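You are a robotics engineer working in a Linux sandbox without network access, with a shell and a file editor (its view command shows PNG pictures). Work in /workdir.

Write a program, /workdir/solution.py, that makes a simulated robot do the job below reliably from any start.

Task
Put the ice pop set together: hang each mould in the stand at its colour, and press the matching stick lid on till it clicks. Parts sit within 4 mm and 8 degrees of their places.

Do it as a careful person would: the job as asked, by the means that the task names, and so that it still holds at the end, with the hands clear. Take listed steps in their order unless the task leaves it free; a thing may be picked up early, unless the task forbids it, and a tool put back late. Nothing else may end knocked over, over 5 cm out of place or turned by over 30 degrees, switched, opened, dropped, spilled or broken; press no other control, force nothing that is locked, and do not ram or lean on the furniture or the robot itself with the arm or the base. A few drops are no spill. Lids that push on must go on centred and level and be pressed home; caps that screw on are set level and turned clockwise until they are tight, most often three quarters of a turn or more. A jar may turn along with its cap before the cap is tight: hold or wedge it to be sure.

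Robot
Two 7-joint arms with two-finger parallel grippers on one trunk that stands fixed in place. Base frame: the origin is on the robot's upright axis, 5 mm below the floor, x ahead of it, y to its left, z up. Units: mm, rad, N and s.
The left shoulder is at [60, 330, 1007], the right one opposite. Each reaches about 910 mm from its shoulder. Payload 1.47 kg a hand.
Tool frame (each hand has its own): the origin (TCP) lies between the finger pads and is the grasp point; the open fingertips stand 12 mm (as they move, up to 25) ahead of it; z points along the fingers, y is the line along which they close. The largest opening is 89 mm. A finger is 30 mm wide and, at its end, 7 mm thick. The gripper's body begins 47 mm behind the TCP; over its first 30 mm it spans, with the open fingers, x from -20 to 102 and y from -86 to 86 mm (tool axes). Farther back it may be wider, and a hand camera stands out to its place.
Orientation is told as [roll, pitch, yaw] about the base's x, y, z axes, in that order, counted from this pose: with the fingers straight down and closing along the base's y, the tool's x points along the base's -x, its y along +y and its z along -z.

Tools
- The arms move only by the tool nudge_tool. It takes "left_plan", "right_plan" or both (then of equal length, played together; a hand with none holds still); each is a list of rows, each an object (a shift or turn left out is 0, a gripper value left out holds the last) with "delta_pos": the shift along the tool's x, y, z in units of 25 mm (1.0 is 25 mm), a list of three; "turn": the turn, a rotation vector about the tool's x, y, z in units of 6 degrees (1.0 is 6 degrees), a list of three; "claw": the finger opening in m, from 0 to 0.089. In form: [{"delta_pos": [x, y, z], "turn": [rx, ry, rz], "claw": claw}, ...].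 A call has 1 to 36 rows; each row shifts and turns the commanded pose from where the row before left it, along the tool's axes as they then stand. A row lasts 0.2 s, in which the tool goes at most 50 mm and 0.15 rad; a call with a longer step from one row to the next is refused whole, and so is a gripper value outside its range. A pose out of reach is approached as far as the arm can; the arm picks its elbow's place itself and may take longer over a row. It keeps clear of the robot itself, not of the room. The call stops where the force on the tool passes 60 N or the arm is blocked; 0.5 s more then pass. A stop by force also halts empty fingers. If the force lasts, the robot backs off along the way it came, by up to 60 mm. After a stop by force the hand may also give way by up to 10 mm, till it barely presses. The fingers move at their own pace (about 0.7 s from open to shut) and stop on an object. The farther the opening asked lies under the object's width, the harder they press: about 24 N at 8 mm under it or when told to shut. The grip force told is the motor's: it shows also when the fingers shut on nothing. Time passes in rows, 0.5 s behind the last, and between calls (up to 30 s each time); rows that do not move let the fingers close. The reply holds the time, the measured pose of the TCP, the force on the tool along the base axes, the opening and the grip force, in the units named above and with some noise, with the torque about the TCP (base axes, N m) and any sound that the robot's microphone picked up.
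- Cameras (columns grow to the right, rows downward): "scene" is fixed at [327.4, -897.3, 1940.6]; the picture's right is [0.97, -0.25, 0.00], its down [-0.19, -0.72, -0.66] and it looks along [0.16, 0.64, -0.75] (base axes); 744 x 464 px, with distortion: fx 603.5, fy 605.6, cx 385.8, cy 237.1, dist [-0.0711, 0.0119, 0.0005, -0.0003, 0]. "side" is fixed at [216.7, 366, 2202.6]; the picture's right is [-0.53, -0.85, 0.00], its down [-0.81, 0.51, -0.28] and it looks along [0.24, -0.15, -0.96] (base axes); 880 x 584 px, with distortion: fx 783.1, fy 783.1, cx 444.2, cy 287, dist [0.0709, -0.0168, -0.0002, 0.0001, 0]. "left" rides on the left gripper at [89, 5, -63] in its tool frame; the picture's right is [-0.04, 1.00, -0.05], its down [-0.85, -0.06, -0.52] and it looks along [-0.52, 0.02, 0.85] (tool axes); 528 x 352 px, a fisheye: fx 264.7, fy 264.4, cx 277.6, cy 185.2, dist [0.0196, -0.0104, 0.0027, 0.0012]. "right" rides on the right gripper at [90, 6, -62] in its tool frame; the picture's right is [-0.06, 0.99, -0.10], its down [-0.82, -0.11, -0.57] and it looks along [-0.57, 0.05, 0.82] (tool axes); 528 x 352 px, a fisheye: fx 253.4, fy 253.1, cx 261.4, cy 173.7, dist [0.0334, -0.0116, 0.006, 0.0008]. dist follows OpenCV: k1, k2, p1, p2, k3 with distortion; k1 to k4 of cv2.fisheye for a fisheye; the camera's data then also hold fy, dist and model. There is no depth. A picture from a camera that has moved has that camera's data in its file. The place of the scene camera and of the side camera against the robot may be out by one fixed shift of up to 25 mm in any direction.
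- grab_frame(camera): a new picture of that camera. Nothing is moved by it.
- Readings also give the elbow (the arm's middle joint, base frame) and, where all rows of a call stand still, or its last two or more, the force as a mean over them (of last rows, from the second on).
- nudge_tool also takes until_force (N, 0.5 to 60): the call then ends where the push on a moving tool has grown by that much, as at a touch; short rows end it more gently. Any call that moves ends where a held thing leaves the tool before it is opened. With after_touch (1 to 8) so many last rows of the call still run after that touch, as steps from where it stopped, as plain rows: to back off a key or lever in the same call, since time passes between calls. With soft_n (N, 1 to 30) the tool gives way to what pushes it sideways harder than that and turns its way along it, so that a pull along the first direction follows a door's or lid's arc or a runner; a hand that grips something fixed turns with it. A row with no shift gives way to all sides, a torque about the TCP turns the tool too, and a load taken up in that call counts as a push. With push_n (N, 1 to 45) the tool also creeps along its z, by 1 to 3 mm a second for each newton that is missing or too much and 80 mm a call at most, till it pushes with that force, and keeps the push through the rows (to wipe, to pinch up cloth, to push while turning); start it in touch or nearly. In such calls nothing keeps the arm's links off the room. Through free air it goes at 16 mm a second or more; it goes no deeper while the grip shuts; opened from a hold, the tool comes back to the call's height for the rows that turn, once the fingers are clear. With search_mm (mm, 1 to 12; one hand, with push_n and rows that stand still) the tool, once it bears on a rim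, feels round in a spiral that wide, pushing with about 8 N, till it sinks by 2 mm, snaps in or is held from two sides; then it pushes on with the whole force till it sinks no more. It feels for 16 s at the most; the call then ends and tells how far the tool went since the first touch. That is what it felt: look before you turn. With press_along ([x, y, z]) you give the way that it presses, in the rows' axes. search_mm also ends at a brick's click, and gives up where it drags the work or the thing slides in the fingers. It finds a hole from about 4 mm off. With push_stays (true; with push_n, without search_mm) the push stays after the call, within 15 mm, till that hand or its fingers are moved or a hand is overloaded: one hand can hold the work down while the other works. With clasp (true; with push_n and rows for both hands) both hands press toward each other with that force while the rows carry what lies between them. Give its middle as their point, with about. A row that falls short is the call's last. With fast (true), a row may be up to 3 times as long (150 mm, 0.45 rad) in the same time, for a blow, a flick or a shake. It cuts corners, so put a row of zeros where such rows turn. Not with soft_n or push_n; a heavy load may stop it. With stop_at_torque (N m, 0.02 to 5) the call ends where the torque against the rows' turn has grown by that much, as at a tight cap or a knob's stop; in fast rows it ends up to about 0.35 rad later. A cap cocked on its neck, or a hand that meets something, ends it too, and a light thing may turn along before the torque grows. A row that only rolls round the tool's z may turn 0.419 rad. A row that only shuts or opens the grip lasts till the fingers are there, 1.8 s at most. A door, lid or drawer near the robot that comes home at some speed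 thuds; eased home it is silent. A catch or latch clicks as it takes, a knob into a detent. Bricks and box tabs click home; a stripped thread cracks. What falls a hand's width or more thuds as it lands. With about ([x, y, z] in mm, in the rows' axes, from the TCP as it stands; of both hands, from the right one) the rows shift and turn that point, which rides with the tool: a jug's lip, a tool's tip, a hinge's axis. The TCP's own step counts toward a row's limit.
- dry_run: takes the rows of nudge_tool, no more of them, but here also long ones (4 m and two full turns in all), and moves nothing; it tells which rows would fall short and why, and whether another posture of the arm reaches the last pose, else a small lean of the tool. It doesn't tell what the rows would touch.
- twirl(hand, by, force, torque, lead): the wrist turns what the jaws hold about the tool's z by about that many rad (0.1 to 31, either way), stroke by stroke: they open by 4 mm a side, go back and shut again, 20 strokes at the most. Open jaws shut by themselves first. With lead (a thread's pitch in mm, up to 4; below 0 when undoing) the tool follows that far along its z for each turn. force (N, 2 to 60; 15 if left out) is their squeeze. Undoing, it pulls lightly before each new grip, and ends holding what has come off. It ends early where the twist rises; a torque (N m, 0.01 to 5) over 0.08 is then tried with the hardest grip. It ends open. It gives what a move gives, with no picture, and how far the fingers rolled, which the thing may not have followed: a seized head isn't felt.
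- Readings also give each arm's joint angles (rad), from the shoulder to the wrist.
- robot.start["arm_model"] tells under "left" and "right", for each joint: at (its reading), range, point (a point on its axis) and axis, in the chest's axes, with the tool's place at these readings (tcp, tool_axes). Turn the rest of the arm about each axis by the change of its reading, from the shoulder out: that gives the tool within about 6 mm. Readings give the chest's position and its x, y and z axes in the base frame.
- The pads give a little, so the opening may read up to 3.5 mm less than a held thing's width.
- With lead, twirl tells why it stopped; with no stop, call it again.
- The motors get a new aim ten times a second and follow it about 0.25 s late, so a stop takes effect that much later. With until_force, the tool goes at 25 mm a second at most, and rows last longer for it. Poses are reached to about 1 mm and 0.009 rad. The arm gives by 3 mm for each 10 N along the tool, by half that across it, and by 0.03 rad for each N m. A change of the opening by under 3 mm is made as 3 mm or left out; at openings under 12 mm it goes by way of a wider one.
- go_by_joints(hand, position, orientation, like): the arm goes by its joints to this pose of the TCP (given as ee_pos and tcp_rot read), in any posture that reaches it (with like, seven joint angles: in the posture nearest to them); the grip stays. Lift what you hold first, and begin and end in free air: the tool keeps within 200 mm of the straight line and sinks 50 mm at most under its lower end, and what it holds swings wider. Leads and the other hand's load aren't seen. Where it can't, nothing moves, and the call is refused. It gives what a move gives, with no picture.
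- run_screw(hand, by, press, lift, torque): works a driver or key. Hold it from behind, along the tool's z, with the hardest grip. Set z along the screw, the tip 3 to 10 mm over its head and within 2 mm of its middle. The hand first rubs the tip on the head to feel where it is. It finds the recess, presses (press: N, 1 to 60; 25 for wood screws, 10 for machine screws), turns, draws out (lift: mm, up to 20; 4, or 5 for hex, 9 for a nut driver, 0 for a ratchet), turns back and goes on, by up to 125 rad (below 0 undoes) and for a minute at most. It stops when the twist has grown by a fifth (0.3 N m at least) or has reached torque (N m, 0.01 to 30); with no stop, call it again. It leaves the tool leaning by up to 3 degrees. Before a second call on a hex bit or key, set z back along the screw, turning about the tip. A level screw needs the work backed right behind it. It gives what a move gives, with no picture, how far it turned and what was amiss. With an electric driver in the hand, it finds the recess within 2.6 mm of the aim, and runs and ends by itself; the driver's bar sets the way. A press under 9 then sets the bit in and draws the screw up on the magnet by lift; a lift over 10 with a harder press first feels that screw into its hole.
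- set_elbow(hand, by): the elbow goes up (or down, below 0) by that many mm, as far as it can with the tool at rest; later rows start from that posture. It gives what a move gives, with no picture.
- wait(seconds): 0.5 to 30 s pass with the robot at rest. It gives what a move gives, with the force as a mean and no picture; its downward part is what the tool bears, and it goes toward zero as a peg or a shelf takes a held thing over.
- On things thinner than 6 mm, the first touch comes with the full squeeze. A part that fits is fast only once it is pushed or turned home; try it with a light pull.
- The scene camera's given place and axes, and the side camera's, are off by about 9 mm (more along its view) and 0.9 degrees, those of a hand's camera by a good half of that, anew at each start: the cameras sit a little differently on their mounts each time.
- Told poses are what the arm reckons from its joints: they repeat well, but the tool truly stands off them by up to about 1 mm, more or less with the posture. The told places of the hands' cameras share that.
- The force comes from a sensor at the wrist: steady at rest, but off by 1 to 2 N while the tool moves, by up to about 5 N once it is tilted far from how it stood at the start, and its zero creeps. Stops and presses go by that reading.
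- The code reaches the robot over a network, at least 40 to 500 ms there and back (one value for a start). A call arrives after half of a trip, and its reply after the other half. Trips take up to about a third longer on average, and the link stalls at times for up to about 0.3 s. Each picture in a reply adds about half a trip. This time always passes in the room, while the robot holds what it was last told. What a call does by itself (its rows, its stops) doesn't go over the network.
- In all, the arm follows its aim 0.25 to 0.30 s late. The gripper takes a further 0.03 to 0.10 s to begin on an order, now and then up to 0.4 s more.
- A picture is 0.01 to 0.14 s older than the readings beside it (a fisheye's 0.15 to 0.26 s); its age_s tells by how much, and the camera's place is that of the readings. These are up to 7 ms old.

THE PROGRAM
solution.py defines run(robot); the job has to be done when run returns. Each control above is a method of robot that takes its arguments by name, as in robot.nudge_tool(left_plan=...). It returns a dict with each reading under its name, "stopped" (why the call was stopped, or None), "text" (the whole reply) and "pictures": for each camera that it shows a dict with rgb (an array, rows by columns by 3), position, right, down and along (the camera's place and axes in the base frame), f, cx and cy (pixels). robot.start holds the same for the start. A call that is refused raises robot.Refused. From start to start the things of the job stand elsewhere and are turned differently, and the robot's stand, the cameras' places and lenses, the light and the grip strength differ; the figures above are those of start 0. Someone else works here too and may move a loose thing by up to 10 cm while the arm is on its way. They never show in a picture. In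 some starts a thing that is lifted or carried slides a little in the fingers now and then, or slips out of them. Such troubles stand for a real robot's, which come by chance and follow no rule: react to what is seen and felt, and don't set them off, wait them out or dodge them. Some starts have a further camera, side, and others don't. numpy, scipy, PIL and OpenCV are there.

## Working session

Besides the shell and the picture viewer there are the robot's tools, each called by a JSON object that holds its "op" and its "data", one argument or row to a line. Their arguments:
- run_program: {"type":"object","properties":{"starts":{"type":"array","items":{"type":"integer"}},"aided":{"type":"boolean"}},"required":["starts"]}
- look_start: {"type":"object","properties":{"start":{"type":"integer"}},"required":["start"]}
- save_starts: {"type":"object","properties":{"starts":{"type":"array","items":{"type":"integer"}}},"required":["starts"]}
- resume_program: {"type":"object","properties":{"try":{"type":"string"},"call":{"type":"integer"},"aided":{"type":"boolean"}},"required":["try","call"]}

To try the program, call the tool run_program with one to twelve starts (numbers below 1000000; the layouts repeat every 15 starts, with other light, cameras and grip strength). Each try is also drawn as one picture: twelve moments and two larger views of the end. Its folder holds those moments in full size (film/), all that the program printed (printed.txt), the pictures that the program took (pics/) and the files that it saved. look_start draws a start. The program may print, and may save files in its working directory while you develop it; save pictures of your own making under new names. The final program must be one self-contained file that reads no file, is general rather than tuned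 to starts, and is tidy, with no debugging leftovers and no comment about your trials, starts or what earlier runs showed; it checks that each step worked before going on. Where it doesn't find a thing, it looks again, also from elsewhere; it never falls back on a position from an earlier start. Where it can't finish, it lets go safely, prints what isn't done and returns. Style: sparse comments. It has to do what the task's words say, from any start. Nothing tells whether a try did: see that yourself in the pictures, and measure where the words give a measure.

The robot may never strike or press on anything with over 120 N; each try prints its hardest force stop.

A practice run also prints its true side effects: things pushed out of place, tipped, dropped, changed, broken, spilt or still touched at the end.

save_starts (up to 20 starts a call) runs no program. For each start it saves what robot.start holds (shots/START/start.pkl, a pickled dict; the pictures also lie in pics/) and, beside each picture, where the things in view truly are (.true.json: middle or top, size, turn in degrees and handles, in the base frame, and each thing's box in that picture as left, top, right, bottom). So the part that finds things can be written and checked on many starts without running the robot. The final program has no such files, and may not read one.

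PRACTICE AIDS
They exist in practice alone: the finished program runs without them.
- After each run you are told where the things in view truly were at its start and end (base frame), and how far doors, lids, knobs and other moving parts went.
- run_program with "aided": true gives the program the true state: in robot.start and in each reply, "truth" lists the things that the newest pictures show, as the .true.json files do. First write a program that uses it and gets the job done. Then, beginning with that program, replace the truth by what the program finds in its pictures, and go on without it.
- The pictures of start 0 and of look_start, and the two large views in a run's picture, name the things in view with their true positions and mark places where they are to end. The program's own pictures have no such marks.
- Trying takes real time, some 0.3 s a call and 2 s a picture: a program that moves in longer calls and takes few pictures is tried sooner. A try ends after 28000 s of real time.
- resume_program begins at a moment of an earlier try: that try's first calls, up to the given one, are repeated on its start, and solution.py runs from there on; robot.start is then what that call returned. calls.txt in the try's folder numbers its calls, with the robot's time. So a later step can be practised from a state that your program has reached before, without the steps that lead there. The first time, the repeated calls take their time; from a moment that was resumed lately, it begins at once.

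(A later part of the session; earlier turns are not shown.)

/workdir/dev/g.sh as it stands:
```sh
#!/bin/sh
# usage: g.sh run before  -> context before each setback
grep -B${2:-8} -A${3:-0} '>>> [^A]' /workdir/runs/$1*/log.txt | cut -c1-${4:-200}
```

```bash
cd /workdir && cat src/80_job.py
```

```text
# ---------------------------------------------------------------- the job

WORKSPACE = (380, -720, 710), (1050, 750, 880)
# for the left hand, mirrored for the right: camera place, point looked at, bearing of the camera side
SURVEY = (((560, 330, 1230), (600, 300), 0), ((450, 60, 1200), (680, 180), -135), ((730, 50, 1190), (780, 150), -70),
          ((830, 330, 1220), (800, 300), 0), ((710, 600, 1190), (760, 420), 60), ((680, 430, 1200), (530, 580), 70),
          ((480, 350, 1200), (500, 620), 80), ((460, 620, 1200), (680, 400), 110))
ATTEMPTS, HARDEST_PRESS = 6, 48


class Job:
    def __init__(self, robot):
        self.sight = Sight()
        self.rig = Rig(robot, self.sight)
        self.planner = Planner(self.sight, self.rig.arms)
        self.parts, self.placed = self.sight.parts, self.sight.placed
        self.setbacks = dict.fromkeys(self.parts, 0)

    # -------- moving through free air

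    def way_to(self, hand, target, opening=None):
        rig = self.rig
        load = rig.loads[hand].part if hand in rig.loads else None
        spheres = rig.spheres(hand, max(opening or 0, rig.opening(hand)))
        return self.planner.path(hand, rig.tool(hand), target, spheres, load, rig.body(OTHER[hand]))

    def unwind(self, hand, pose):
        """Takes the arm into its usual posture, high above a pose."""
        high = self.planner.raised(hand, pose, 1170)
        legs = self.way_to(hand, high)
        if not self.rig.can_follow(hand, *legs):
            legs = [[self.planner.raised(hand, self.rig.tool(hand), 1170)]]
        self.rig.follow(hand, *legs)
        if min(self.rig.tool(hand)[2, 3], high[2, 3]) > 1020:
            self.rig.swing_to(hand, high)

    def travel(self, hand, target, opening=None, onward=()):
        """Goes to a pose, in a posture from which the onward poses can be reached too."""
        rig = self.rig
        for spot in (rig.tool(hand), target, None):
            legs = self.way_to(hand, target, opening)
            if rig.can_follow(hand, *legs, [target, *onward]):
                if rig.follow(hand, *legs, opening=opening):
                    break
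                if np.all(gap(rig.tool(hand), target) < np.array([8, 0.05])):
                    return
            elif spot is not None:
                with suppress(Stuck):
                    self.unwind(hand, spot)
        raise Stuck(f"the {hand} hand cannot get to where it is needed")

    def park(self, hand):
        pose = frame(leaning(0.6 * SIDE[hand], 0), (420, 570 * SIDE[hand], 1140))
        if gap(self.rig.tool(hand), pose)[0] > 40:
            self.travel(hand, pose)

    def make_room(self, hand):
        if OTHER[hand] not in self.rig.loads:
            self.park(OTHER[hand])

    # -------- looking

    def picture(self, hand):
        """A view in which the hand's own load counts as part of the hand."""
        view = self.rig.view(hand)
        if hand in self.rig.loads:
            view.open &= ~ndimage.maximum_filter(self.sight.covered([self.rig.loads[hand].part], view), 15)
        return view

    def sweep(self):
        views = []
        for hand in HANDS:
            mount, mirror = self.rig.mounts[hand], np.array([1, SIDE[hand], 1])
            self.park(OTHER[hand])
            for eye, aim, side in SURVEY:
                axes = leaning(np.radians(side) * SIDE[hand], 0)
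                axes = swing(axes @ mount[:3, 2], unit((np.r_[aim, 745] - eye) * mirror)) @ axes
                with suppress(Stuck):
                    self.travel(hand, frame(axes, eye * mirror - axes @ mount[:3, 3]), None if hand in self.rig.loads else 89)
                views.append(self.picture(hand))
        return views

    def aim(self, hand, thing, centre, distance, taken, aside=0):
        rig = self.rig
        opening = None if hand in rig.loads else 60
        self.travel(hand, self.planner.viewpoint(hand, rig.mounts[hand], rig.spheres(hand, opening), rig.body(OTHER[hand]),
                                                 thing, centre, distance, taken, aside), opening)

    def look(self, hand, thing, centre, distance, asides, views=()):
        """Adds pictures of a place to the views, each from another side."""
        views = list(views)
        self.make_room(hand)
        for aside in asides:
            with suppress(Stuck):
                self.aim(hand, thing, centre, distance, [view.eye for view in views], aside)
            views.append(self.picture(hand))
        return views

    def nearest_hand(self, point):
        return min(self.rig.loads or HANDS, key=lambda hand: norm(point - self.rig.arms[hand].shoulder))

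    def survey(self):
        sight, rig = self.sight, self.rig
        for hand in HANDS:
            rig.follow(hand, [shifted(rig.tool(hand), (1160 - rig.tool(hand)[2, 3]) * UP)])
        for hand in sorted(HANDS, key=lambda hand: -SIDE[hand] * rig.tool(hand)[1, 3]):
            rig.swing_to(hand, frame(leaning(0.3 * SIDE[hand], 0), (440, 450 * SIDE[hand], 1160)))
        for _ in range(3):
            views = self.sweep()
            stand = sight.find(sight.stand, views, WORKSPACE)
            if stand.match > 0.4:
                break
        else:
            raise Trouble("the stand is nowhere to be seen")
        sight.accept(sight.stand, stand, views)
        sight.table = stand.pose[2, 3]
        for things in ([sight.rest, *sight.moulds.values()], [sight.rest, *self.parts]):
            sight.adjust(sight.others(), views, (8, 6, 4, 3, 2), calibrate=True)
            sight.find_all([thing for thing in things if thing.match < SURE + 0.1], views, WORKSPACE)
        self.planner.prepare(views)
        for hand in reversed(HANDS):
            shoulder = rig.arms[hand].shoulder
            thing = min(sight.others(), key=lambda t: max(norm(sight.middle(t) - shoulder), 850) - 100 * t.match - 90 * (t is sight.stand))
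            views += self.look(hand, thing, sight.middle(thing), 230, (0.6, -0.6, 0))
        sight.adjust(sight.others(), views, (5, 4, 3, 2, 2), calibrate=True)

    def locate(self, thing, again=True):
        """Looks for a thing where it was last seen, then round about there, then all over the table."""
        sight, fit = self.sight, thing.at(None)
        if thing.pose is not None:
            centre = sight.middle(thing)
            hand = self.nearest_hand(centre)
            views = self.look(hand, thing, centre, 190 + thing.shape.radius / 2, (0, 0))
            fits = [thing.at(thing.pose)] + ([thing.at(sight.goal(thing))] if thing in self.parts else [])
            sight.adjust(fits, views, (7, 4, 3, 2))
            fit = max(fits, key=sight.credit)
            if fit.match < SURE:
                views = self.look(hand, thing, centre, 260, (0,), views)
                sight.refresh(views, thing)
                sight.adjust([fit], views, (4, 3, 2))
                fit = max(fit, sight.find(thing, views, sight.around(centre, 150)), key=sight.credit)
            if sight.credit(fit) > LIKELY:
                sight.accept(thing, fit, views)
                sight.refresh(views, thing)
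                if not again or norm(sight.middle(thing) - centre) < 60:
                    return
            elif again:
                views = self.look(hand, thing, centre, 420, (0, 0, 0, 0))
                sight.refresh(views, thing)
                fit = sight.find(thing, views, sight.around(centre, 300))
        if again and sight.credit(fit) < LIKELY:
            views = self.sweep()
            sight.refresh(views, thing)
            fit = max(fit, sight.find(thing, views, WORKSPACE), key=sight.credit)
        if not again or fit.pose is None:
            raise Trouble(f"the {thing} is nowhere to be seen")
        sight.accept(thing, fit, views)
        self.locate(thing, again=False)

    def inspect(self, hand, views):
        """Finds out whether and how the load has slid in the fingers; tells whether it could be made out."""
        sight, load, tool = self.sight, self.rig.loads[hand], self.rig.tool(hand)

        def fitted(pose, spans, slack):
            fit = load.part.at(pose)
            sight.adjust([fit], views, spans, slack=(tool, slack))
            return fit

        def freely(pose):
            return fitted(pose, (8, 6, 4, 3, 2, 1.5), [5, 1, 5, 0.015 * len(views), 0.12, 0.015 * len(views)])

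        best = kept = fitted(tool @ load.pose, (2, 1.5), [0.6, 0.5, 0.6, 0.008, 0.012, 0.008])
        if kept.share < 0.85 or not load.sure:
            fits = [freely(kept.pose)]
            if max(kept.share, fits[0].share) < SURE:
                slides, pads = grid(range(-24, 25, 8), np.linspace(-0.8, 0.8, 9), range(-24, 25, 8)), frame(origin=15 * UP)
                slid = tool @ pads @ frame(rot(slides * EY), slides * [1, 0, 1]) @ inverse(pads) @ load.pose
                blobs = {view: sight.blob(load.part, view, sight.middle(kept)) for view in views}
                for twist in (0, 0.3, -0.3)[:2 * len(views) - 1]:
                    poses = slid @ frame(rot(twist * UP))
                    misfit = sight.misfit(poses, [(load.part.shape.marks, load.part.colour)], views, blobs)
                    fits += [freely(pose) for pose in poses[np.argsort(misfit + norm(slides * [1, 40, 1]) / 60)[:4]]]
            fit = max(fits, key=lambda fit: fit.match - 0.2 * gap(fit.pose, kept.pose)[1])
            margin = 0.12 if load.sure or len(views) == 1 else 0
            if min(fit.share - kept.share, fit.match - kept.match) > margin and fit.share > LIKELY:
                best, load.sure = fit, False
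        load.pose, load.part.pose = inverse(tool) @ best.pose, best.pose
        load.sure |= len(views) > 1 and best.match > LIKELY
        return best.share > 0.35

    def seated(self, part, views):
        fit = part.at(self.sight.goal(part))
        self.sight.adjust([fit], views, (5, 3, 2), slack=(frame(), [1, 1, 3, 0.03, 0.03, 0.05]))
        return fit.share > 0.45 and np.all(gap(fit.pose, self.sight.goal(part)) < np.array([5, 0.14]))

    def both_views(self):
        return [self.rig.view(hand) for hand in HANDS]

    # -------- handling parts

    def grasp(self, hand, part, grip, turn):
        """Takes a part from where it lies or from the other hand; tells whether it was still there."""
        rig = self.rig
        giver = OTHER[hand] if OTHER[hand] in rig.loads else None
        self.make_room(hand)
        tool = part.pose @ turn @ grip.pose
        self.travel(hand, backed(tool, STANDOFF), grip.opening, [tool, shifted(tool, 50 * UP)])
        if giver:
            if not self.inspect(giver, self.both_views()):
                raise Trouble(f"the {part} cannot be made out in the {giver} hand")
        elif not self.sight.confirm(part, [rig.view(hand)], LIKELY / (1 + self.setbacks[part] / 2)):
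            return False
        tool = part.pose @ turn @ grip.pose
        rig.follow(hand, [backed(tool, STANDOFF - 8)])
        rig.follow(hand, [tool], pace=0.12, until_force=6)
        if gap(rig.tool(hand), tool)[0] > 5:
            rig.follow(hand, [backed(tool, STANDOFF)], pace=0.5)
            raise Trouble(f"the fingers met something on their way to the {part}")
        rig.jaws(hand, 0)
        if not -4.5 < rig.opening(hand) - grip.width < 3.5:
            self.let_go(hand, max(grip.opening, rig.opening(hand) + 8))
            raise Trouble(f"the fingers did not close on the {part} as they should")
        part.base = None
        if giver:
            del rig.loads[giver]
        rig.loads[hand] = Load(part, inverse(rig.tool(hand)) @ part.pose @ turn, abs(turn[0, 1]) < 0.1,
                               rig.opening(hand), grip.final)
        if giver:
            self.let_go(giver)
            self.park(giver)
        else:
            self.lift(hand)
        self.inspect(hand, [rig.view(hand)])
        return True

    def draw_out(self, part, hand, tool, shift):
        """Slides a lying part over the table under the fingertips."""
        rig = self.rig
        self.make_room(hand)
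        self.travel(hand, shifted(backed(tool, 30), 20 * UP), 0, [tool, shifted(tool, shift)])
        if not rig.follow(hand, [shifted(tool, 8 * UP)], pace=0.12, until_force=4):
            rig.follow(hand, [shifted(tool, -5 * UP)], pace=0.04, until_force=2)
            pressed = shifted(rig.tool(hand), -3 * UP)
            rig.follow(hand, [pressed], [shifted(pressed, shift)], pace=0.1, until_force=12)
            part.pose = shifted(part.pose, shift)
        rig.follow(hand, [shifted(backed(rig.tool(hand), 30), 20 * UP)], pace=0.4)

    def lift(self, hand):
        rig = self.rig
        part = rig.loads[hand].part
        part.pose = rig.tool(hand) @ rig.loads[hand].pose
        way = self.planner.way_out(hand, part, rig.tool(hand))
        if rig.follow(hand, way, pace=0.3, until_force=9) and rig.follow(hand, way[1:], pace=0.3, until_force=9):
            self.let_go(hand)
            raise Trouble(f"the {part} is caught on something")

    def let_go(self, hand, opening=None):
        rig = self.rig
        rig.loads.pop(hand, None)
        rig.jaws(hand, opening or rig.opening(hand) + PLAY - 3)
        rig.follow(hand, [shifted(backed(rig.tool(hand), 52), 12 * UP)], pace=0.4)

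    def carry(self, hand, pose, above=0):
        tool = pose @ inverse(self.rig.loads[hand].pose)
        self.travel(hand, shifted(tool, above * UP), onward=[tool])

    def steer(self, hand, pose, **options):
        return self.rig.follow(hand, [pose @ inverse(self.rig.loads[hand].pose)], **options)

    def set_down(self, hand, pose):
        self.make_room(hand)
        self.carry(hand, pose, 35)
        self.inspect(hand, [self.rig.view(hand)])
        if not self.steer(hand, shifted(pose, 15 * UP), pace=0.3, until_force=5):
            self.steer(hand, shifted(pose, -4 * UP), pace=0.05, until_force=3)
        self.let_go(hand)

    def set_down_anywhere(self, hand):
        """Puts a load on the table as nearly as the grip allows in a pose in which it stays put."""
        load, planner = self.rig.loads[hand], self.planner
        poses = planner.lay_bys(load.part)
        for tilt, roll in ((0, 0), (0, 90), (31 if load.part.kind == "lid" else 85, 0), (85, 90)):
            turned = poses @ frame(rot(np.radians(tilt) * EY) @ rot(np.radians(roll) * UP))
            lowest = apply(turned[0], load.part.shape.skin * self.sight.scale)[:, 2].min()
            turned = shifted(turned, (self.sight.table - lowest) * UP)
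            costs = planner.rate(hand, load.part, turned, [load.grip])[..., 0]
            if costs.min() < 12:
                spot, way = np.unravel_index(costs.argmin(), costs.shape)
                return self.set_down(hand, either_way(turned[spot])[way])
        spot = poses[norm(poses[:, :3, 3] - self.rig.arms[hand].shoulder).argmin(), :3, 3]
        self.carry(hand, frame(load.part.pose[:3, :3], spot + 130 * UP))
        self.steer(hand, shifted(load.part.pose, -150 * UP), pace=0.12, until_force=4)
        return self.let_go(hand)

    def best_goal(self, hand):
        """The place of the load, turned the way that suits the grip on it."""
        load = self.rig.loads[hand]
        goals = np.array(either_way(self.sight.goal(load.part)))
        costs = self.planner.rate(hand, load.part, shifted(goals[:1], 4 * UP), [load.grip]).ravel()
        if costs.min() > 22:
            raise Trouble(f"the {load.part} cannot go into its place the way it sits in the fingers")
        return goals[np.argmin(costs + [2 * gap(goal, load.part.pose)[1] for goal in goals])]

    def line_up(self, hand, height):
        """Holds the load level and centred at a height over its place; gives that place, or None if it is far off."""
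        sight, part = self.sight, self.rig.loads[hand].part
        for _ in range(4):
            views = self.both_views()
            if not self.inspect(hand, views):
                return None
            if not sight.confirm(sight.stand, views, 0.62):
                sight.refresh(views, part)
                if height > 40 and not sight.confirm(sight.stand, views, 0.62):
                    self.locate(sight.stand)
                return None
            goal = self.best_goal(hand)
            off = gap(part.pose, shifted(goal, height * UP))
            if off[0] > height / 2 or off[1] > height / 100:
                return None
            self.steer(hand, shifted(goal, height * UP), pace=0.4)
            if off[0] < 5 and off[1] < 0.08:
                return goal
        return None

    def put_in_place(self, hand, goal):
        rig, sight, part = self.rig, self.sight, self.rig.loads[hand].part
        hover = sight.scale * (COLLAR if part.kind == "mould" else STICK) + 28
        for _ in range(4):
            self.carry(hand, goal, hover)
            with suppress(Stuck):
                self.aim(OTHER[hand], part, sight.middle(part), 220, [(rig.tool(hand) @ rig.mounts[hand])[:3, 3]])
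            place = self.line_up(hand, hover)
            if place is not None and (self.hang if part.kind == "mould" else self.press_on)(hand, place):
                self.let_go(hand)
                part.pose = place
                if part.kind == "mould" and not self.seated(part, self.both_views()):
                    break
                self.placed.add(part)
                return
            rise = goal[2, 3] + hover - part.pose[2, 3]
            if rise > 25:
                self.steer(hand, shifted(part.pose, rise * UP), pace=0.3)
            goal, rig.loads[hand].sure = self.best_goal(hand), False
            self.make_room(hand)
        raise Trouble(f"the {part} did not go into its place")

    def hang(self, hand, place):
        part = self.rig.loads[hand].part
        if not self.steer(hand, shifted(place, 8 * UP), pace=0.12, until_force=4):
            self.steer(hand, shifted(place, -3 * UP), pace=0.04, until_force=3)
        return part.pose[2, 3] - place[2, 3] < 25

    def press_on(self, hand, place):
        part = self.rig.loads[hand].part
        if self.steer(hand, shifted(place, 19 * UP), pace=0.12, until_force=4):
            return False
        place = self.line_up(hand, 18)
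        if place is None:
            return False
        if self.push_home(hand, place):
            return True
        # without a click, the lid is on only if it lifts its mould
        self.steer(hand, shifted(part.pose, 25 * UP), pace=0.2)
        views, mould = self.both_views(), self.sight.moulds[part.colour]
        stays, comes = (sum(self.sight.agreement(mould.at(shifted(mould.pose, rise * UP)), view) for view in views)
                        for rise in (0, 25))
        if comes > stays + 0.3:
            self.push_home(hand, place)
        return comes > stays + 0.3

    def push_home(self, hand, place):
        """Feels out the line on which a lid takes no side force and presses it along that; tells whether it clicked."""
        rig = self.rig
        part, clicks, unloaded = rig.loads[hand].part, rig.clicks, rig.force(hand)
        self.steer(hand, shifted(place, -4 * UP), pace=0.04, until_force=3)
        axes, pushed, force, more = rig.tool(hand)[:3, :3], np.zeros(3), np.zeros(3), HARDEST_PRESS
        while pushed[2] > -27 and more > 20:
            step = np.r_[np.clip(0.25 * force[:2], -1.5, 1.5), -3]
            pushed += step
            rig.play(hand, [frame(origin=step @ axes)])
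            force = rig.force(hand) - unloaded
            astray = force[2] > 12 and part.pose[2, 3] - place[2, 3] > 7
            more = 5 if astray or rig.clicks > clicks else max(HARDEST_PRESS - force[2], 5)
        step = 2 * unit(pushed + 0.25 * force * [1, 1, 0]) @ axes
        rig.play(hand, [frame(origin=step)] * 26, until_force=more)
        for _ in range(12):
            if (rig.force(hand) - unloaded)[2] > 7:
                rig.play(hand, [frame(origin=-2 * step)])
        return rig.clicks > clicks

    def move(self, part, aside=False):
        """Takes a part to its place, or out of the way, changing grip as often as needed."""
        sight, planner = self.sight, self.planner
        for _ in range(5):
            hold = [item for hand, load in self.rig.loads.items() for item in (hand, load.grip)]
            if not hold:
                self.locate(part)
                astray = norm(sight.middle(part) - sight.middle(part.at(sight.goal(part))))
                if part.kind == "mould" and astray < 3.5 and part.pose[2, 2] > 0.99:
                    self.placed.add(part)
                    return
            goals = planner.lay_bys(part) if aside else sight.goal(part)[None]
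            cost, legs = planner.route(part, goals, self.setbacks[part], *hold)
            hand, grip, turn = legs[0][:3]
            lying = not hold and sight.middle(part)[2] < sight.table + 33
            if lying and planner.rate(hand, part, part.pose[None] @ turn, [grip])[0, 0, 0] > 7:
                drag = planner.drag(part)
                if drag:
                    self.draw_out(part, *drag)
                    continue
            if cost > 40 + 30 * self.setbacks[part] * (not hold):
                raise Trouble(f"no hand can get at the {part} and take it to its place")
            for hand, grip, turn, pose, place in legs:
                if hand not in self.rig.loads and not self.grasp(hand, part, grip, turn):
                    break
                {"air": self.carry, "table": self.set_down, "goal": self.put_in_place}[place](hand, pose)
            else:
                if aside or part in self.placed:
                    return
        raise Trouble(f"the {part} does not get any nearer to its place")

    # -------- the order of work

    def next_part(self):
        waiting = [part for part in self.parts if part not in self.placed and self.setbacks[part] < ATTEMPTS]
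        waiting = ([part for part in waiting if part.kind == "mould"]
                   or [part for part in waiting if self.sight.moulds[part.colour] in self.placed])

        def rank(part):
            if part.pose is None:
                return np.inf
            reach = min(norm(self.sight.goal(part)[:3, 3] - arm.shoulder) for arm in self.rig.arms.values())
            access = self.planner.access(part, part.pose[None])[0]
            above = self.planner.clearance(self.sight.place(part, part.shape.skin) + 14 * UP, part).min()
            covered = part.pose[2, 2] < 0.9 and above < 1
            return 300 * (self.setbacks[part] // 2 + covered) + 25 * min(access, 30) - reach

        return min(waiting, key=rank, default=None)

    def clear_place(self, part):
        """Makes sure that the place of a part is ready for it, and moves any loose part that lies there."""
        sight = self.sight
        if self.setbacks[part] > 1 and self.placed:
            self.review()
            if part.kind == "lid" and sight.moulds[part.colour] not in self.placed:
                raise Trouble(f"the {part} has no mould to go on")
        if part.kind == "mould":
            way_in = sight.place(part.at(self.sight.goal(part)), part.shape.skin) + np.array([0, 70])[:, None, None] * UP
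            for other in sight.others(part):
                if other in self.parts and other not in self.placed and sight.distance(other, way_in).min() < 0:
                    self.move(other, aside=True)

    def review(self):
        """Looks at the stand and takes any part that does not sit in its place off the list of those done."""
        sight = self.sight
        self.locate(sight.stand)
        centre = sight.middle(sight.stand) + 50 * UP
        views = self.look(self.nearest_hand(centre), sight.stand, centre, 260, (0, 0, 0))
        if not sight.confirm(sight.stand, views, LIKELY):
            raise Trouble("the stand has moved")
        for mould, lid in zip(sight.moulds.values(), sight.lids.values()):
            top = lid if lid in self.placed else mould
            if top in self.placed and not self.seated(top, views):
                print(f"The {top} does not sit in its place.")
                self.placed.discard(top)
                self.setbacks[top] += ATTEMPTS if top is lid else 1

    def free_hands(self):
        for _ in range(3):
            for hand in list(self.rig.loads):
                with suppress(Trouble):
                    self.set_down_anywhere(hand)

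    def work(self):
        self.survey()
        for _ in range(len(self.parts) * ATTEMPTS):
            held = [load.part for load in self.rig.loads.values()]
            part = held[0] if held else self.next_part()
            try:
                if part:
                    if not held:
                        self.clear_place(part)
                    self.move(part)
                else:
                    self.review()
                    if not self.next_part():
                        return
            except Trouble as trouble:
                print(f"Setback: {trouble}.")
                if part:
                    self.setbacks[part] += 1
                if held:
                    self.free_hands()

    def finish(self):
        self.free_hands()
        for hand in sorted(HANDS, key=lambda hand: self.rig.tool(hand)[2, 3]):
            with suppress(Trouble):
                self.park(hand)
        left_over = [str(part) for part in self.parts if part not in self.placed]
        print(f"Not done: {', '.join(left_over)}." if left_over else "All moulds hang in the stand with their lids on.")


def run(robot):
    job = Job(robot)
    try:
        job.work()
    except Trouble as trouble:
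        print(f"Cannot go on: {trouble}.")
    finally:
        job.finish()
```

```bash
cd /workdir && sh dev/g.sh 018_start317 7 2 220 | head -60; cat src/70_rig.py
```

```text
[120 p33 t212] hang True [-0.3  0.2  0.2  0.  -0.  -0.2] [-0.6 -2.6  0.3]
[124 p35 t215] seated orange mould True 0.95 [-0.   0.3 -0.4 -0.1 -0.2  0.2]
[132 p37 t228] locate purple mould [865.1 182.4 787.4] tilt 0 m0.93 err[-0.9 -1.6  1.4 -0.1  0. ]
[132 p37 t228] ROUTE purple mould 1.3 [('left', 'F50', 'goal')]
[135 p38 t233] confirm purple mould True 0.98 [-0.5  0.9 -0.1 -0.  -0.  -0. ] err[-1.9 -1.6  1.3 -0.1  0. ]
[138 p38 t239] closed 26.8 [-1.1 -2.6 -1.8]
[140 p39 t241] inspect 1 True  [(0.62, 145)] [ 0.1 -0.  -0.  -0.   0.   0. ] err[-1.2  0.2  0.6 -0.1 -1. ]
[142 p39 t243] >>> Setback: the purple mould slipped out of the left hand.
[144 p39 t247] heard thud
[148 p41 t251] FIND purple mould None 
[148 p41 t251] locate green mould [636.5 196.8 787.6] tilt 0 m0.92 err[-0.5 -1.2  1.6 -0.2  0. ]
[148 p41 t251] ROUTE green mould 0.5 [('left', 'F10', 'goal')]
[151 p42 t256] confirm green mould True 0.8 [ 0.9  1.1 -0.2 -0.  -0.   0.3] err[-1.4 -0.   1.4  0.1  0. ]
[154 p42 t261] closed 26.8 [-0.4 -1.3 -0.2]
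[156 p43 t263] inspect 1 True  [(0.71, 132)] [ 0.2  0.2 -0.1 -0.   0.1  0.2] err[-1.2 -0.5  1.2  0.3  0.1]
[158 p43 t265] >>> Setback: the green mould slipped out of the left hand.
[160 p43 t269] heard thud, thud
[167 p46 t282] FIND green mould [797.2  58.1 843.5] tilt 4 m0.28 err[ 965.2 -230.9  825.5  -85.2  -80.5]
[167 p46 t282] FIND purple mould [887.9  80.8 759.6] tilt 84 m0.93 err[-1.1 -0.2  1.6 -0.2 -0.1]
[167 p46 t282] FIND green mould [797.8  41.  841.2] tilt 6 m0.42 err[ 965.8 -248.   823.2  -85.8  -77.9]
[173 p48 t293] locate purple mould [888.3  80.6 759.3] tilt 85 m0.92 err[-0.7 -0.4  1.3  0.6  0.8]
[173 p48 t293] locate purple mould [888.3  80.6 759.3] tilt 85 m0.92 err[-0.7 -0.4  1.3  0.6  0.8]
[173 p48 t293] ROUTE purple mould 91.3 [('left', 'T140', 'air'), ('right', 'F-40', 'goal')]
[173 p48 t293] >>> Setback: no hand can get at the purple mould and take it to its place.
[179 p50 t303] FIND green mould [686.8 138.2 874.6] tilt 125 m0.02 err[ 854.8 -150.8  856.6   27.4   41.1]
[179 p50 t303] locate pink mould [710.7 264.8 787.4] tilt 0 m0.93 err[-1.3 -0.2  1.4  0.1  0. ]
--
[193 p54 t329] confirm stand True 0.95 [ 0.5  0.3 -0.2  0.   0.   0.1] err[-0.7 -0.7  0.9  0.5  0. ]
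[196 p54 t337] hang True [ 1.   0.2  0.7 -0.1 -0.4  0.3] [-0.8  0.2 -0.1]
[200 p56 t340] seated pink mould True 0.98 [ 0.6  0.1 -0.3 -0.4  0.2 -0.2]
[211 p59 t361] FIND green mould [750.3  64.6 859.3] tilt 4 m0.13 err[ 918.3 -224.4  841.3  -38.   -79.6]
[223 p63 t381] FIND green mould [ 761.2 -161.3  843.9] tilt 128 m0.31 err[ 929.2 -450.3  825.9   61.2   43.7]
[273 p79 t446] FIND green mould [712.2 514.9 900.8] tilt 95 m0.52 err[880.2 225.9 882.8  33.   10.7]
[284 p82 t468] FIND green mould [705.2 516.5 895.5] tilt 99 m0.29 err[873.2 227.5 877.5  31.2  14.5]
[284 p82 t468] >>> Setback: the green mould is nowhere to be seen.
[290 p84 t477] locate stand [684.8  61.  782.3] tilt 0 m0.92 err[-1.2  0.   1.3  0.4  0. ]
[297 p86 t485] cannot follow left [ 2.1 -0.5 -1.9  2.1  0.4  0.5  0.9]
[300 p86 t492] swing left
[303 p87 t498] confirm stand True 0.99 [ 0.   0.6 -0.2  0.  -0.   0. ] err[-1.3 -0.5  1.1  0.4  0. ]
[303 p87 t498] seated orange mould True 0.96 [-0.  -0.2  0.6 -0.  -0.6 -0.1]
[303 p87 t498] seated pink mould True 0.84 [0.1 0.6 0.4 0.1 0.5 0.5]
[312 p90 t512] FIND green mould [712.6 512.9 896.1] tilt 93 m0.35 err[880.6 223.9 878.1  30.8   8.7]
[324 p94 t535] FIND green mould [713.8 513.3 894.6] tilt 93 m0.56 err[881.8 224.3 876.6  32.6   9.4]
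[333 p97 t550] FIND green mould [705.7 515.8 894.5] tilt 98 m0.34 err[873.7 226.8 876.5  30.7  14.4]
[333 p97 t550] >>> Setback: the green mould is nowhere to be seen.
[339 p99 t559] locate stand [684.3  60.9 781.9] tilt 0 m0.92 err[-1.7 -0.1  0.9  0.4  0. ]
[348 p102 t573] confirm stand True 0.98 [-0.1  0.4  0.2  0.  -0.   0. ] err[-1.6 -0.6  1.   0.4  0. ]
[348 p102 t573] seated orange mould True 0.95 [-0.4 -0.2  0.4 -0.2 -0.5 -0.3]
[348 p102 t573] seated pink mould True 0.85 [-0.1  0.8  0.3  0.2  0.5  0.4]
[357 p105 t588] FIND green mould [706.7 515.9 896.4] tilt 97 m0.34 err[874.7 226.9 878.4  31.6  12.7]
[369 p109 t611] FIND green mould [712.8 513.  894.7] tilt 94 m0.57 err[880.8 224.  876.7  32.3   9.9]
[378 p112 t626] FIND green mould [714.  510.1 895.9] tilt 93 m0.40 err[882.  221.1 877.9  31.9   8.9]
[378 p112 t626] >>> Setback: the green mould is nowhere to be seen.
[384 p114 t634] locate stand [684.2  60.9 781.9] tilt 0 m0.93 err[-1.8 -0.1  0.9  0.3  0. ]
[393 p117 t648] confirm stand True 0.99 [-0.3  0.3 -0.1  0.  -0.   0.1] err[-1.5 -0.5  0.8  0.4  0.1]
[393 p117 t648] seated orange mould True 0.95 [-0.2 -0.2  0.3  0.1 -0.6 -0. ]
[393 p117 t648] seated pink mould True 0.86 [-0.1  0.6  0.2  0.3  0.5 -0. ]
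[402 p120 t663] FIND green mould [715.4 512.  895.4] tilt 93 m0.37 err[883.4 223.  877.4  30.9   8.6]
[414 p124 t686] FIND green mould [707.8 514.7 897.1] tilt 94 m0.54 err[875.8 225.7 879.1  31.6  10.3]
[423 p127 t700] FIND green mould [700.9 517.7 896. ] tilt 93 m0.37 err[868.9 228.7 878.   30.6   9.5]
# ---------------------------------------------------------------- the robot

ROW_SHIFT, ROW_TURN, MOST_ROWS = 42, 0.13, 36


def as_rows(steps):
    return [{"delta_pos": (step[:3, 3] / 25).tolist(), "turn": (np.degrees(rotvec(step[:3, :3])) / 6).tolist()}
            for step in steps]


class Rig:
    """The robot's controls and latest readings, and what its hands hold."""

    def __init__(self, robot, sight):
        self.robot, self.sight, self.state = robot, sight, dict(robot.start)
        self.arms = {hand: Arm(robot.start, hand) for hand in HANDS}
        self.loads = {}
        self.clicks = 0
        self.mounts = {hand: inverse(self.tool(hand)) @ self.view(hand).told for hand in HANDS}

    def tool(self, hand):
        turn = Rotation.from_euler("xyz", self.state[f"{hand}_tcp_rot"]).as_matrix()
        return frame(turn @ TOOL_DOWN, self.state[f"{hand}_ee_pos"])

    def joints(self, hand):
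        return np.array(self.state[f"{hand}_joint angles"])

    def opening(self, hand):
        return float(np.clip(self.state[f"{hand}_gripper_width"], 0, 89))

    def force(self, hand):
        return np.array(self.state[f"{hand}_wrist_force"])

    def spheres(self, hand, opening=None):
        """The hand and its load as spheres in tool axes."""
        spheres = hand_spheres(self.opening(hand) if opening is None else opening)
        if hand in self.loads:
            load = self.loads[hand]
            marks = apply(load.pose, load.part.shape.marks * self.sight.scale)
            spheres = np.r_[spheres, np.c_[marks, np.full(len(marks), 3)]]
        return spheres

    def body(self, hand):
        """A whole arm as spheres in the base frame."""
        _, centres, radii = self.arms[hand].forward(self.joints(hand)[None])
        spheres = hand_spheres(self.opening(hand))
        spheres = spheres[spheres[:, 3] > 2] + [0, 0, 0, 2]
        return np.r_[np.c_[centres[0], radii], np.c_[apply(self.tool(hand), spheres[:, :3]), spheres[:, 3]]]

    def view(self, hand, reply=None):
        picture = (reply or self.robot.grab_frame(camera=hand))["pictures"][hand]
        view = View(picture, hand, self.tool(hand), self.opening(hand), self.sight.offsets)
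        view.block(self.body(OTHER[hand]))
        return view

    def call(self, control, **arguments):
        try:
            reply = control(**arguments)
        except self.robot.Refused as refusal:
            raise Stuck(f"the robot refused a move: {refusal}") from None
        self.state.update(reply)
        self.clicks += any(sound in str(reply.get("heard")) for sound in ("snap", "click"))
        for hand, load in list(self.loads.items()):
            load.part.pose = self.tool(hand) @ load.pose
            if self.opening(hand) < 2 or (reply["stopped"] and self.opening(hand) < load.width - 5):
                del self.loads[hand]
                load.part.pose = frame(rot(np.pi / 2 * EY), [*load.part.pose[:2, 3], self.sight.table + 18])
                raise Trouble(f"the {load.part} slipped out of the {hand} hand")
        return reply["stopped"]

    def steps(self, hand, legs, pace):
        """Steps in the tool's own frame that lead through legs of poses, of even length within each leg."""
        rows = [self.tool(hand)]
        for leg in legs:
            poses = np.array([rows[-1], *leg])
            lengths = [max(np.divide(gap(a, b), (ROW_SHIFT, ROW_TURN))) + 1e-6 for a, b in zip(poses, poses[1:])]
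            marks = np.r_[0, np.cumsum(lengths)]
            stops = np.linspace(0, marks[-1], 2 + int(marks[-1] / pace))[1:]
            rows.extend(frame(Slerp(marks, Rotation.from_matrix(poses[:, :3, :3]))(stops).as_matrix(),
                              np.transpose([np.interp(stops, marks, poses[:, i, 3]) for i in range(3)])))
        return inverse(rows[:-1]) @ rows[1:]

    def can_follow(self, hand, *legs):
        steps = self.steps(hand, legs, max(1, len(self.steps(hand, legs, 1)) / (MOST_ROWS - len(legs))))
        try:
            reply = self.robot.dry_run(**{f"{hand}_plan": as_rows(steps)})
        except self.robot.Refused:
            return False
        return "short by" not in reply["text"]

    def play(self, hand, steps, opening=None, **options):
        """Runs steps, and tells why the robot stopped early if it did."""
        rows = as_rows(steps) + [{}]
        if opening is not None:
            rows[0]["claw"] = min(opening, 89) / 1000
        for first in range(0, len(rows), MOST_ROWS):
            stopped = self.call(self.robot.nudge_tool, **{f"{hand}_plan": rows[first:first + MOST_ROWS]}, **options)
            if stopped:
                return stopped
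        return None

    def follow(self, hand, *legs, pace=1.0, **options):
        return self.play(hand, self.steps(hand, legs, pace), **options)

    def jaws(self, hand, opening):
        self.call(self.robot.nudge_tool, **{f"{hand}_plan": [{"claw": min(opening, 89) / 1000}, {}]})

    def swing_to(self, hand, pose):
        """Goes to a pose by the joints, into the posture that the planner counts on."""
        angles = Rotation.from_matrix(pose[:3, :3] @ TOOL_DOWN).as_euler("xyz")
        self.call(self.robot.go_by_joints, hand=hand, position=pose[:3, 3].tolist(), orientation=angles.tolist(),
                  like=self.arms[hand].solve(pose[None])[0][0].tolist())


class Load:
    """A part in a hand: its pose in the tool's frame, whether that is well known, and the opening that holds it."""

    def __init__(self, part, pose, sure, width, final):
        self.part, self.pose, self.sure, self.width, self.final = part, pose, sure, width, final

    @property
    def grip(self):
        return Grip(inverse(self.pose), self.width, final=self.final)
```

```bash
cd /workdir && sed -n 150,162p runs/018_start317/calls.txt | cut -c1-420; cat dev/rec.py | head -120
```

```text
150 251.2 s grab_frame
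151 251.7 s dry_run
152 255.6 s nudge_tool
153 255.7 s grab_frame
154 256.9 s nudge_tool
155 259.5 s nudge_tool
156 260.8 s nudge_tool
157 263.2 s nudge_tool
158 263.3 s grab_frame
159 263.6 s dry_run
160 265.4 s nudge_tool
161 265.7 s dry_run
162 269.4 s nudge_tool


# ======== dev recorder
import pickle, time, traceback
np.set_printoptions(precision=1, suppress=True, linewidth=200)
def _gname(g): return ('R' if abs(g.pose[2,1])>.5 else 'F' if abs(g.pose[0,1])>.5 else 'E' if g.final else 'T' if g.width>40 else 'S')+str(int(round(g.lean*np.sign(g.pose[2,0]+1e-6))))
def _tname(t): return {'stand':'mould stand','rest':'wooden lid rest','mould':t.colour+' ice pop mould','lid':t.colour+' stick lid'}[t.kind]
_print = print
def run(robot):
    global print
    job = Job(robot); rig, S = job.rig, job.sight; pics = []; T = {}; n = [0]; out = open('log.txt', 'w'); moves = []
    def say(*a): _print(f"[{n[0]} p{len(pics)} t{rig.state['clock']:.0f}]", *a, file=out, flush=True)
    def print(*a): say('>>>', *a); _print(*a)
    def terr(t):
        if t.pose is None or _tname(t) not in T: return ''
        g=T[_tname(t)]; R=t.pose[:3,:3]; tilt=np.degrees(np.arccos(np.clip(R[2,2],-1,1)))
        yaw=np.degrees(np.arctan2(R[1,0],R[0,0])) if tilt<30 else np.degrees(np.arctan2(-R[0,1],R[1,1]))
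        return 'err' + str(np.r_[S.middle(t)-g['centre'],(yaw-g['yaw']+90)%180-90,tilt-g['tilt']])
    def where(t): return 'None' if t.pose is None else f"{S.middle(t)} tilt {np.degrees(np.arccos(np.clip(t.pose[2,2],-1,1))):.0f} m{t.match:.2f}"
    def rel(a, b): d = inverse(a) @ b; return np.r_[d[:3, 3], np.degrees(rotvec(d[:3, :3]))]
    def wrap(obj, name, after, before=None):
        f = getattr(obj, name)
        def g(*a, **k):
            b = before(*a, **k) if before else None
            r = f(*a, **k); after(r, b, *a, **k); return r
        setattr(obj, name, g)
    view0 = rig.view
    def view(hand):
        r = robot.grab_frame(camera=hand); n[0] += 1
        for t in r.get('truth', []): T[t['name']] = t
        p = dict(r['pictures'][hand]); p['rgb'] = cv2.imencode('.png', p['rgb'])[1]
        pics.append(dict(pic=p, hand=hand, tool=rig.tool(hand), opening=rig.opening(hand), truth=dict(T), call=n[0], cal=(dict(S.offsets), S.scale, S.table),
                         things=[(t.pose, t.order, t.base) for t in S.things], by=traceback.extract_stack()[-2].name, other=rig.body(OTHER[hand]),
                         placed=[str(t) for t in S.placed], loads={h: (str(l.part), l.pose, l.sure, l.width) for h, l in rig.loads.items()}, joints=rig.joints(hand)))
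        return view0(hand, r)
    rig.view = view
    def count(*a, **k): n[0] += 1
    def called(r, b, control, **k):
        if r and 'as much as was asked' not in r: say('STOP', r[:160])
        if 'heard' in rig.state: say('heard', rig.state.pop('heard'))
        if not any('plan' in x for x in k): say('swing', k['hand'])
        moves.append((n[0], {h: (rig.tool(h), rig.joints(h), rig.force(h), rig.opening(h)) for h in HANDS}))
    wrap(rig, 'call', called, count)
    wrap(rig, 'can_follow', lambda r, b, h, *a: r or say('cannot follow', h, rig.joints(h)), count)
    last = {}
    wrap(S, 'adjust', lambda r, b, things, *a, **k: last.update({str(t): t for t in things}))
    def surveyed(r, b):
        say('survey scale', round(S.scale * 247, 1), 'table', round(S.table, 1), T.get('mould stand', {}).get('foot_top_z'), *[np.r_[o[:3,3],np.degrees(rotvec(o[:3,:3]))] for o in S.offsets.values()])
        for t in S.things: say('    ', t, where(t), terr(t))
    wrap(job, 'survey', surveyed)
    wrap(job, 'locate', lambda r, b, t, **k: say('locate', t, where(t), terr(t)))
    wrap(S, 'find', lambda r, b, t, *a: job.planner.clutter and say('FIND', t, where(r), terr(r)))
    wrap(S, 'confirm', lambda r, b, t, *a: say('confirm', t, r, round(last[str(t)].share, 2), rel(b, t.pose), terr(t)), lambda t, *a: t.pose)
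    wrap(job, 'inspect', lambda r, b, h, v: say('inspect', len(v), r, 'SLID' * bool(np.any(gap(b[0], rig.loads[h].pose) > np.array([2.5, .05]))), [(round(float(S.agreement(rig.loads[h].part, x)), 2), int(norm(x.eye - S.middle(rig.loads[h].part)))) for x in v], rel(b[0], rig.loads[h].pose), terr(rig.loads[h].part)), lambda h, v: (rig.loads[h].pose,))
    wrap(job, 'seated', lambda r, b, t, v: say('seated', t, r, round(last[str(t)].share, 2), rel(S.goal(t), last[str(t)].pose)))
    wrap(job.planner, 'route', lambda r, b, t, *a: say('ROUTE', t, round(r[0], 1), [(l[0], _gname(l[1]), l[4]) for l in r[1]]))
    def pathed(r, b, hand, tool, target, sp, load, other):
        ps = np.concatenate(r); m = job.planner.margins(apply(ps, sp[:, :3]), sp[:, 3], load, 45)
        if m.min() < 8: say('tight path', hand, m.min(1), m[0, [0, -1]])
    wrap(job.planner, 'path', pathed)
    wrap(rig, 'jaws', lambda r, b, h, o: o or say('closed', rig.opening(h), rig.force(h)))
    wrap(job, 'hang', lambda r, b, h, p: say('hang', r, rel(p, rig.loads[h].part.pose), rig.force(h)))
    trace = []
    wrap(rig, 'play', lambda r, b, h, *a, **k: trace.append((rig.tool(h)[:3, 3], rig.force(h), rig.clicks)))
    def pressed(r, b, h, p):
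        dz = rig.loads[h].part.pose[2, 3] - p[2, 3] - rig.tool(h)[2, 3]
        say('press', r, ' '.join(f"{x[2]+dz:.1f}:{f[2]:.0f}/{norm(f[:2]):.0f}{'*' * (c > trace[0][2])}" for x, f, c in trace[::2 if r else 1]))
    wrap(job, 'push_home', pressed, lambda *a: trace.clear())
    if globals().get('MISCHIEF'):
        rng = np.random.default_rng(int(rig.tool('left')[0, 3] * 1000)); put = job.put_in_place
        victims = {S.moulds[c] for c in rng.choice(COLOURS, 3, False)} | {S.lids[c] for c in rng.choice(COLOURS, 2, False)}
        def mischief(hand, goal):
            part = rig.loads[hand].part
            if part in victims:
                victims.discard(part)
                off = S.stand.pose[:3, :3] @ [rng.uniform(-30, 30), rng.uniform(20, 85), 0]
                off *= -np.sign(off @ (goal[:3, 3] - rig.arms[hand].shoulder))
                job.carry(hand, shifted(goal, off) @ frame(rot(rng.normal(0, .12, 3))), 95)
                say('MISCHIEF', part); rig.jaws(hand, 80); rig.jaws(hand, 0)
            put(hand, goal)
        job.put_in_place = mischief
    try:
        job.work()
    except Trouble as trouble:
        print(f"Cannot go on: {trouble}.")
    except Exception:
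        print(traceback.format_exc())
    finally:
        pickle.dump(dict(pics=pics, moves=moves, start={k: v for k, v in robot.start.items() if k != 'pictures'}), open('log.pkl', 'wb'))
        job.finish(); say('cpu', round(time.process_time()))
```

View /workdir/runs/018_start317/film.png

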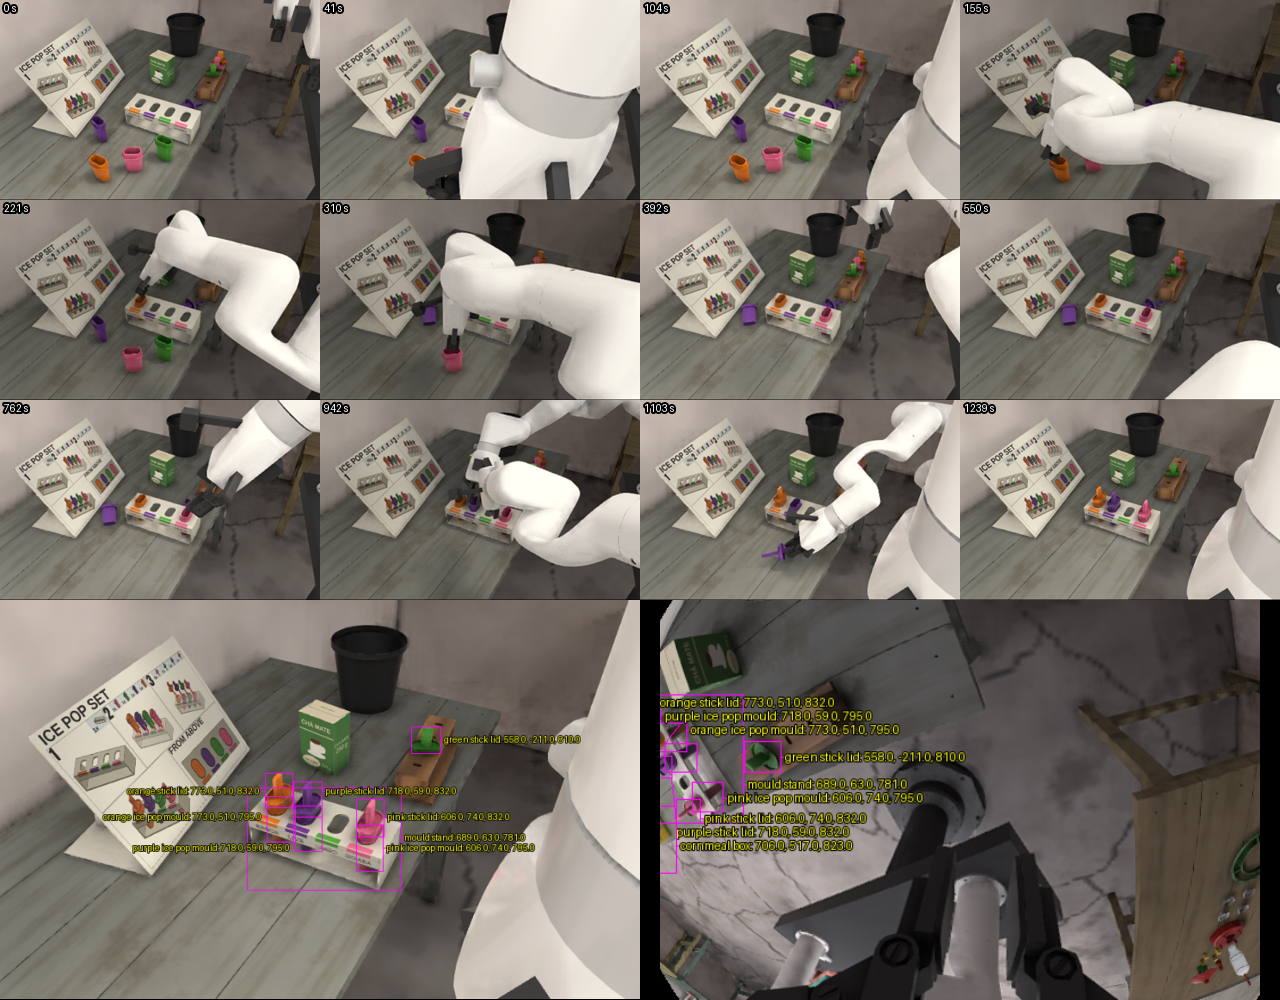

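```bash
cd /workdir && for r in 018_start312 018_start306; do echo "== $r"; sh dev/g.sh $r 6 5 200; done
```

```text
== 018_start312
[186 p52 t308] hang True [-0.4  0.5  4.3  0.1 -0.1  0.3] [0.5 0.4 0.6]
[190 p54 t311] seated pink mould True 0.97 [ 0.4  0.5 -1.3  0.1 -0.4 -0.7]
[201 p57 t331] FIND orange lid [ 713.1 -144.3  804.8] tilt 1 m0.68 err[-0.9 -0.3  0.8  0.5  1.4]
[201 p57 t331] locate orange lid [ 713.4 -144.2  804.5] tilt 0 m0.70 err[-0.6 -0.2  0.5  0.8  0. ]
[201 p57 t331] ROUTE orange lid 2.0 [('left', 'E40', 'goal')]
[206 p58 t342] confirm orange lid True 0.86 [-0.   1.5 -0.1 -0.  -0.  -0.4] err[-2.1 -0.4  0.5  0.4  0. ]
[209 p58 t345] >>> Setback: the fingers met something on their way to the orange lid.
[220 p61 t365] FIND orange lid [ 713.4 -144.8  804.6] tilt 0 m0.69 err[-0.6 -0.8  0.6  1.1  0.4]
[220 p61 t365] locate orange lid [ 713.5 -144.8  804.5] tilt 0 m0.71 err[-0.5 -0.8  0.5  1.2  0. ]
[220 p61 t365] ROUTE orange lid 2.6 [('left', 'E40', 'goal')]
[225 p62 t376] confirm orange lid True 0.85 [ 0.1  1.4 -0.  -0.   0.  -1. ] err[-1.9 -0.9  0.5  0.2  0. ]
[228 p62 t379] >>> Setback: the fingers met something on their way to the orange lid.
[234 p64 t387] locate purple lid [749.2  40.3 749.9] tilt 77 m0.93 err[ 0.2 -0.7  0.9  0.3 -0.9]
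[234 p64 t387] ROUTE purple lid 1.6 [('left', 'E-40', 'goal')]
[237 p65 t392] confirm purple lid True 0.92 [ 0.2  0.3  0.6  0.4  0.  -0.2] err[-0.6 -0.6  0.9 -0.2 -0.9]
[240 p65 t397] closed 23.2 [0.8 0.6 0.1]
[242 p66 t401] inspect 1 True  [(0.85, 115)] [ 1.5  0.8 -0.6 -0.3  0.9 -0. ] err[-1.4 -0.5 -1.   0.1 -0. ]
== 018_start306
[144 p40 t312] locate orange mould [720.6 176.  772.2] tilt 0 m0.88 err[-0.4  0.   1.2 -0.3  0. ]
[144 p40 t312] ROUTE orange mould 0.5 [('left', 'F10', 'goal')]
[147 p41 t318] confirm orange mould True 0.98 [ 0.1 -0.4 -0.1 -0.   0.   0.2] err[ 0.   0.1  1.1 -0.1  0. ]
[150 p41 t326] closed 25.2 [ 0.1 -0.1  0.1]
[152 p42 t328] inspect 1 True  [(0.8, 149)] [ 0.2 -0.5  0.3 -0.  -0.  -0. ] err[-0.1 -1.   1.8 -0.2 -1. ]
[153 p42 t328] cannot follow left [ 2.7 -1.1 -1.9  1.3 -1.2  1.3  0.9]
[155 p42 t333] >>> Setback: the orange mould slipped out of the left hand.
[157 p42 t336] heard thud
[162 p44 t342] cannot follow left [ 2.2 -1.1 -1.8  1.8 -1.1  0.7  1.9]
[165 p44 t351] swing left
[168 p45 t358] FIND orange mould [757.9 288.3 769.6] tilt 123 m0.22 err[ -0.1 -13.7  25.6  39.7  39. ]
[180 p49 t387] FIND orange mould [757.  301.3 745.4] tilt 83 m0.88 err[-1.  -0.7  1.4 -0.4 -0.5]
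[187 p51 t408] locate orange mould [756.8 301.4 745.3] tilt 84 m0.81 err[-1.2 -0.6  1.3 -0.4  0.2]
[187 p51 t408] locate orange mould [756.8 301.4 745.3] tilt 84 m0.81 err[-1.2 -0.6  1.3 -0.4  0.2]
[187 p51 t408] ROUTE orange mould 9.7 [('left', 'T-75', 'air'), ('right', 'F20', 'goal')]
[187 p51 t408] tight path left [30.5 57.  -2.8] [53.6 30.6]
[190 p52 t415] confirm orange mould True 0.82 [-0.  -0.4  1.9 -0.   0.2  0. ] err[-2.4  1.   1.3 -0.4  0.4]
[193 p52 t420] >>> Setback: the fingers met something on their way to the orange mould.
[193 p52 t420] tight path left [30.7 57.4 -6.4] [30.7 80. ]
[199 p54 t430] locate pink mould [552.2 195.7 772.2] tilt 0 m0.90 err[-0.8 -1.3  1.2  0.1  0. ]
[199 p54 t430] ROUTE pink mould 0.5 [('left', 'F10', 'goal')]
[202 p55 t435] confirm pink mould True 0.95 [ 1.1 -0.  -0.  -0.  -0.   0.2] err[-0.7 -0.3  1.1  0.3  0. ]
[205 p55 t442] closed 25.2 [-0.1  0.2  0. ]
```

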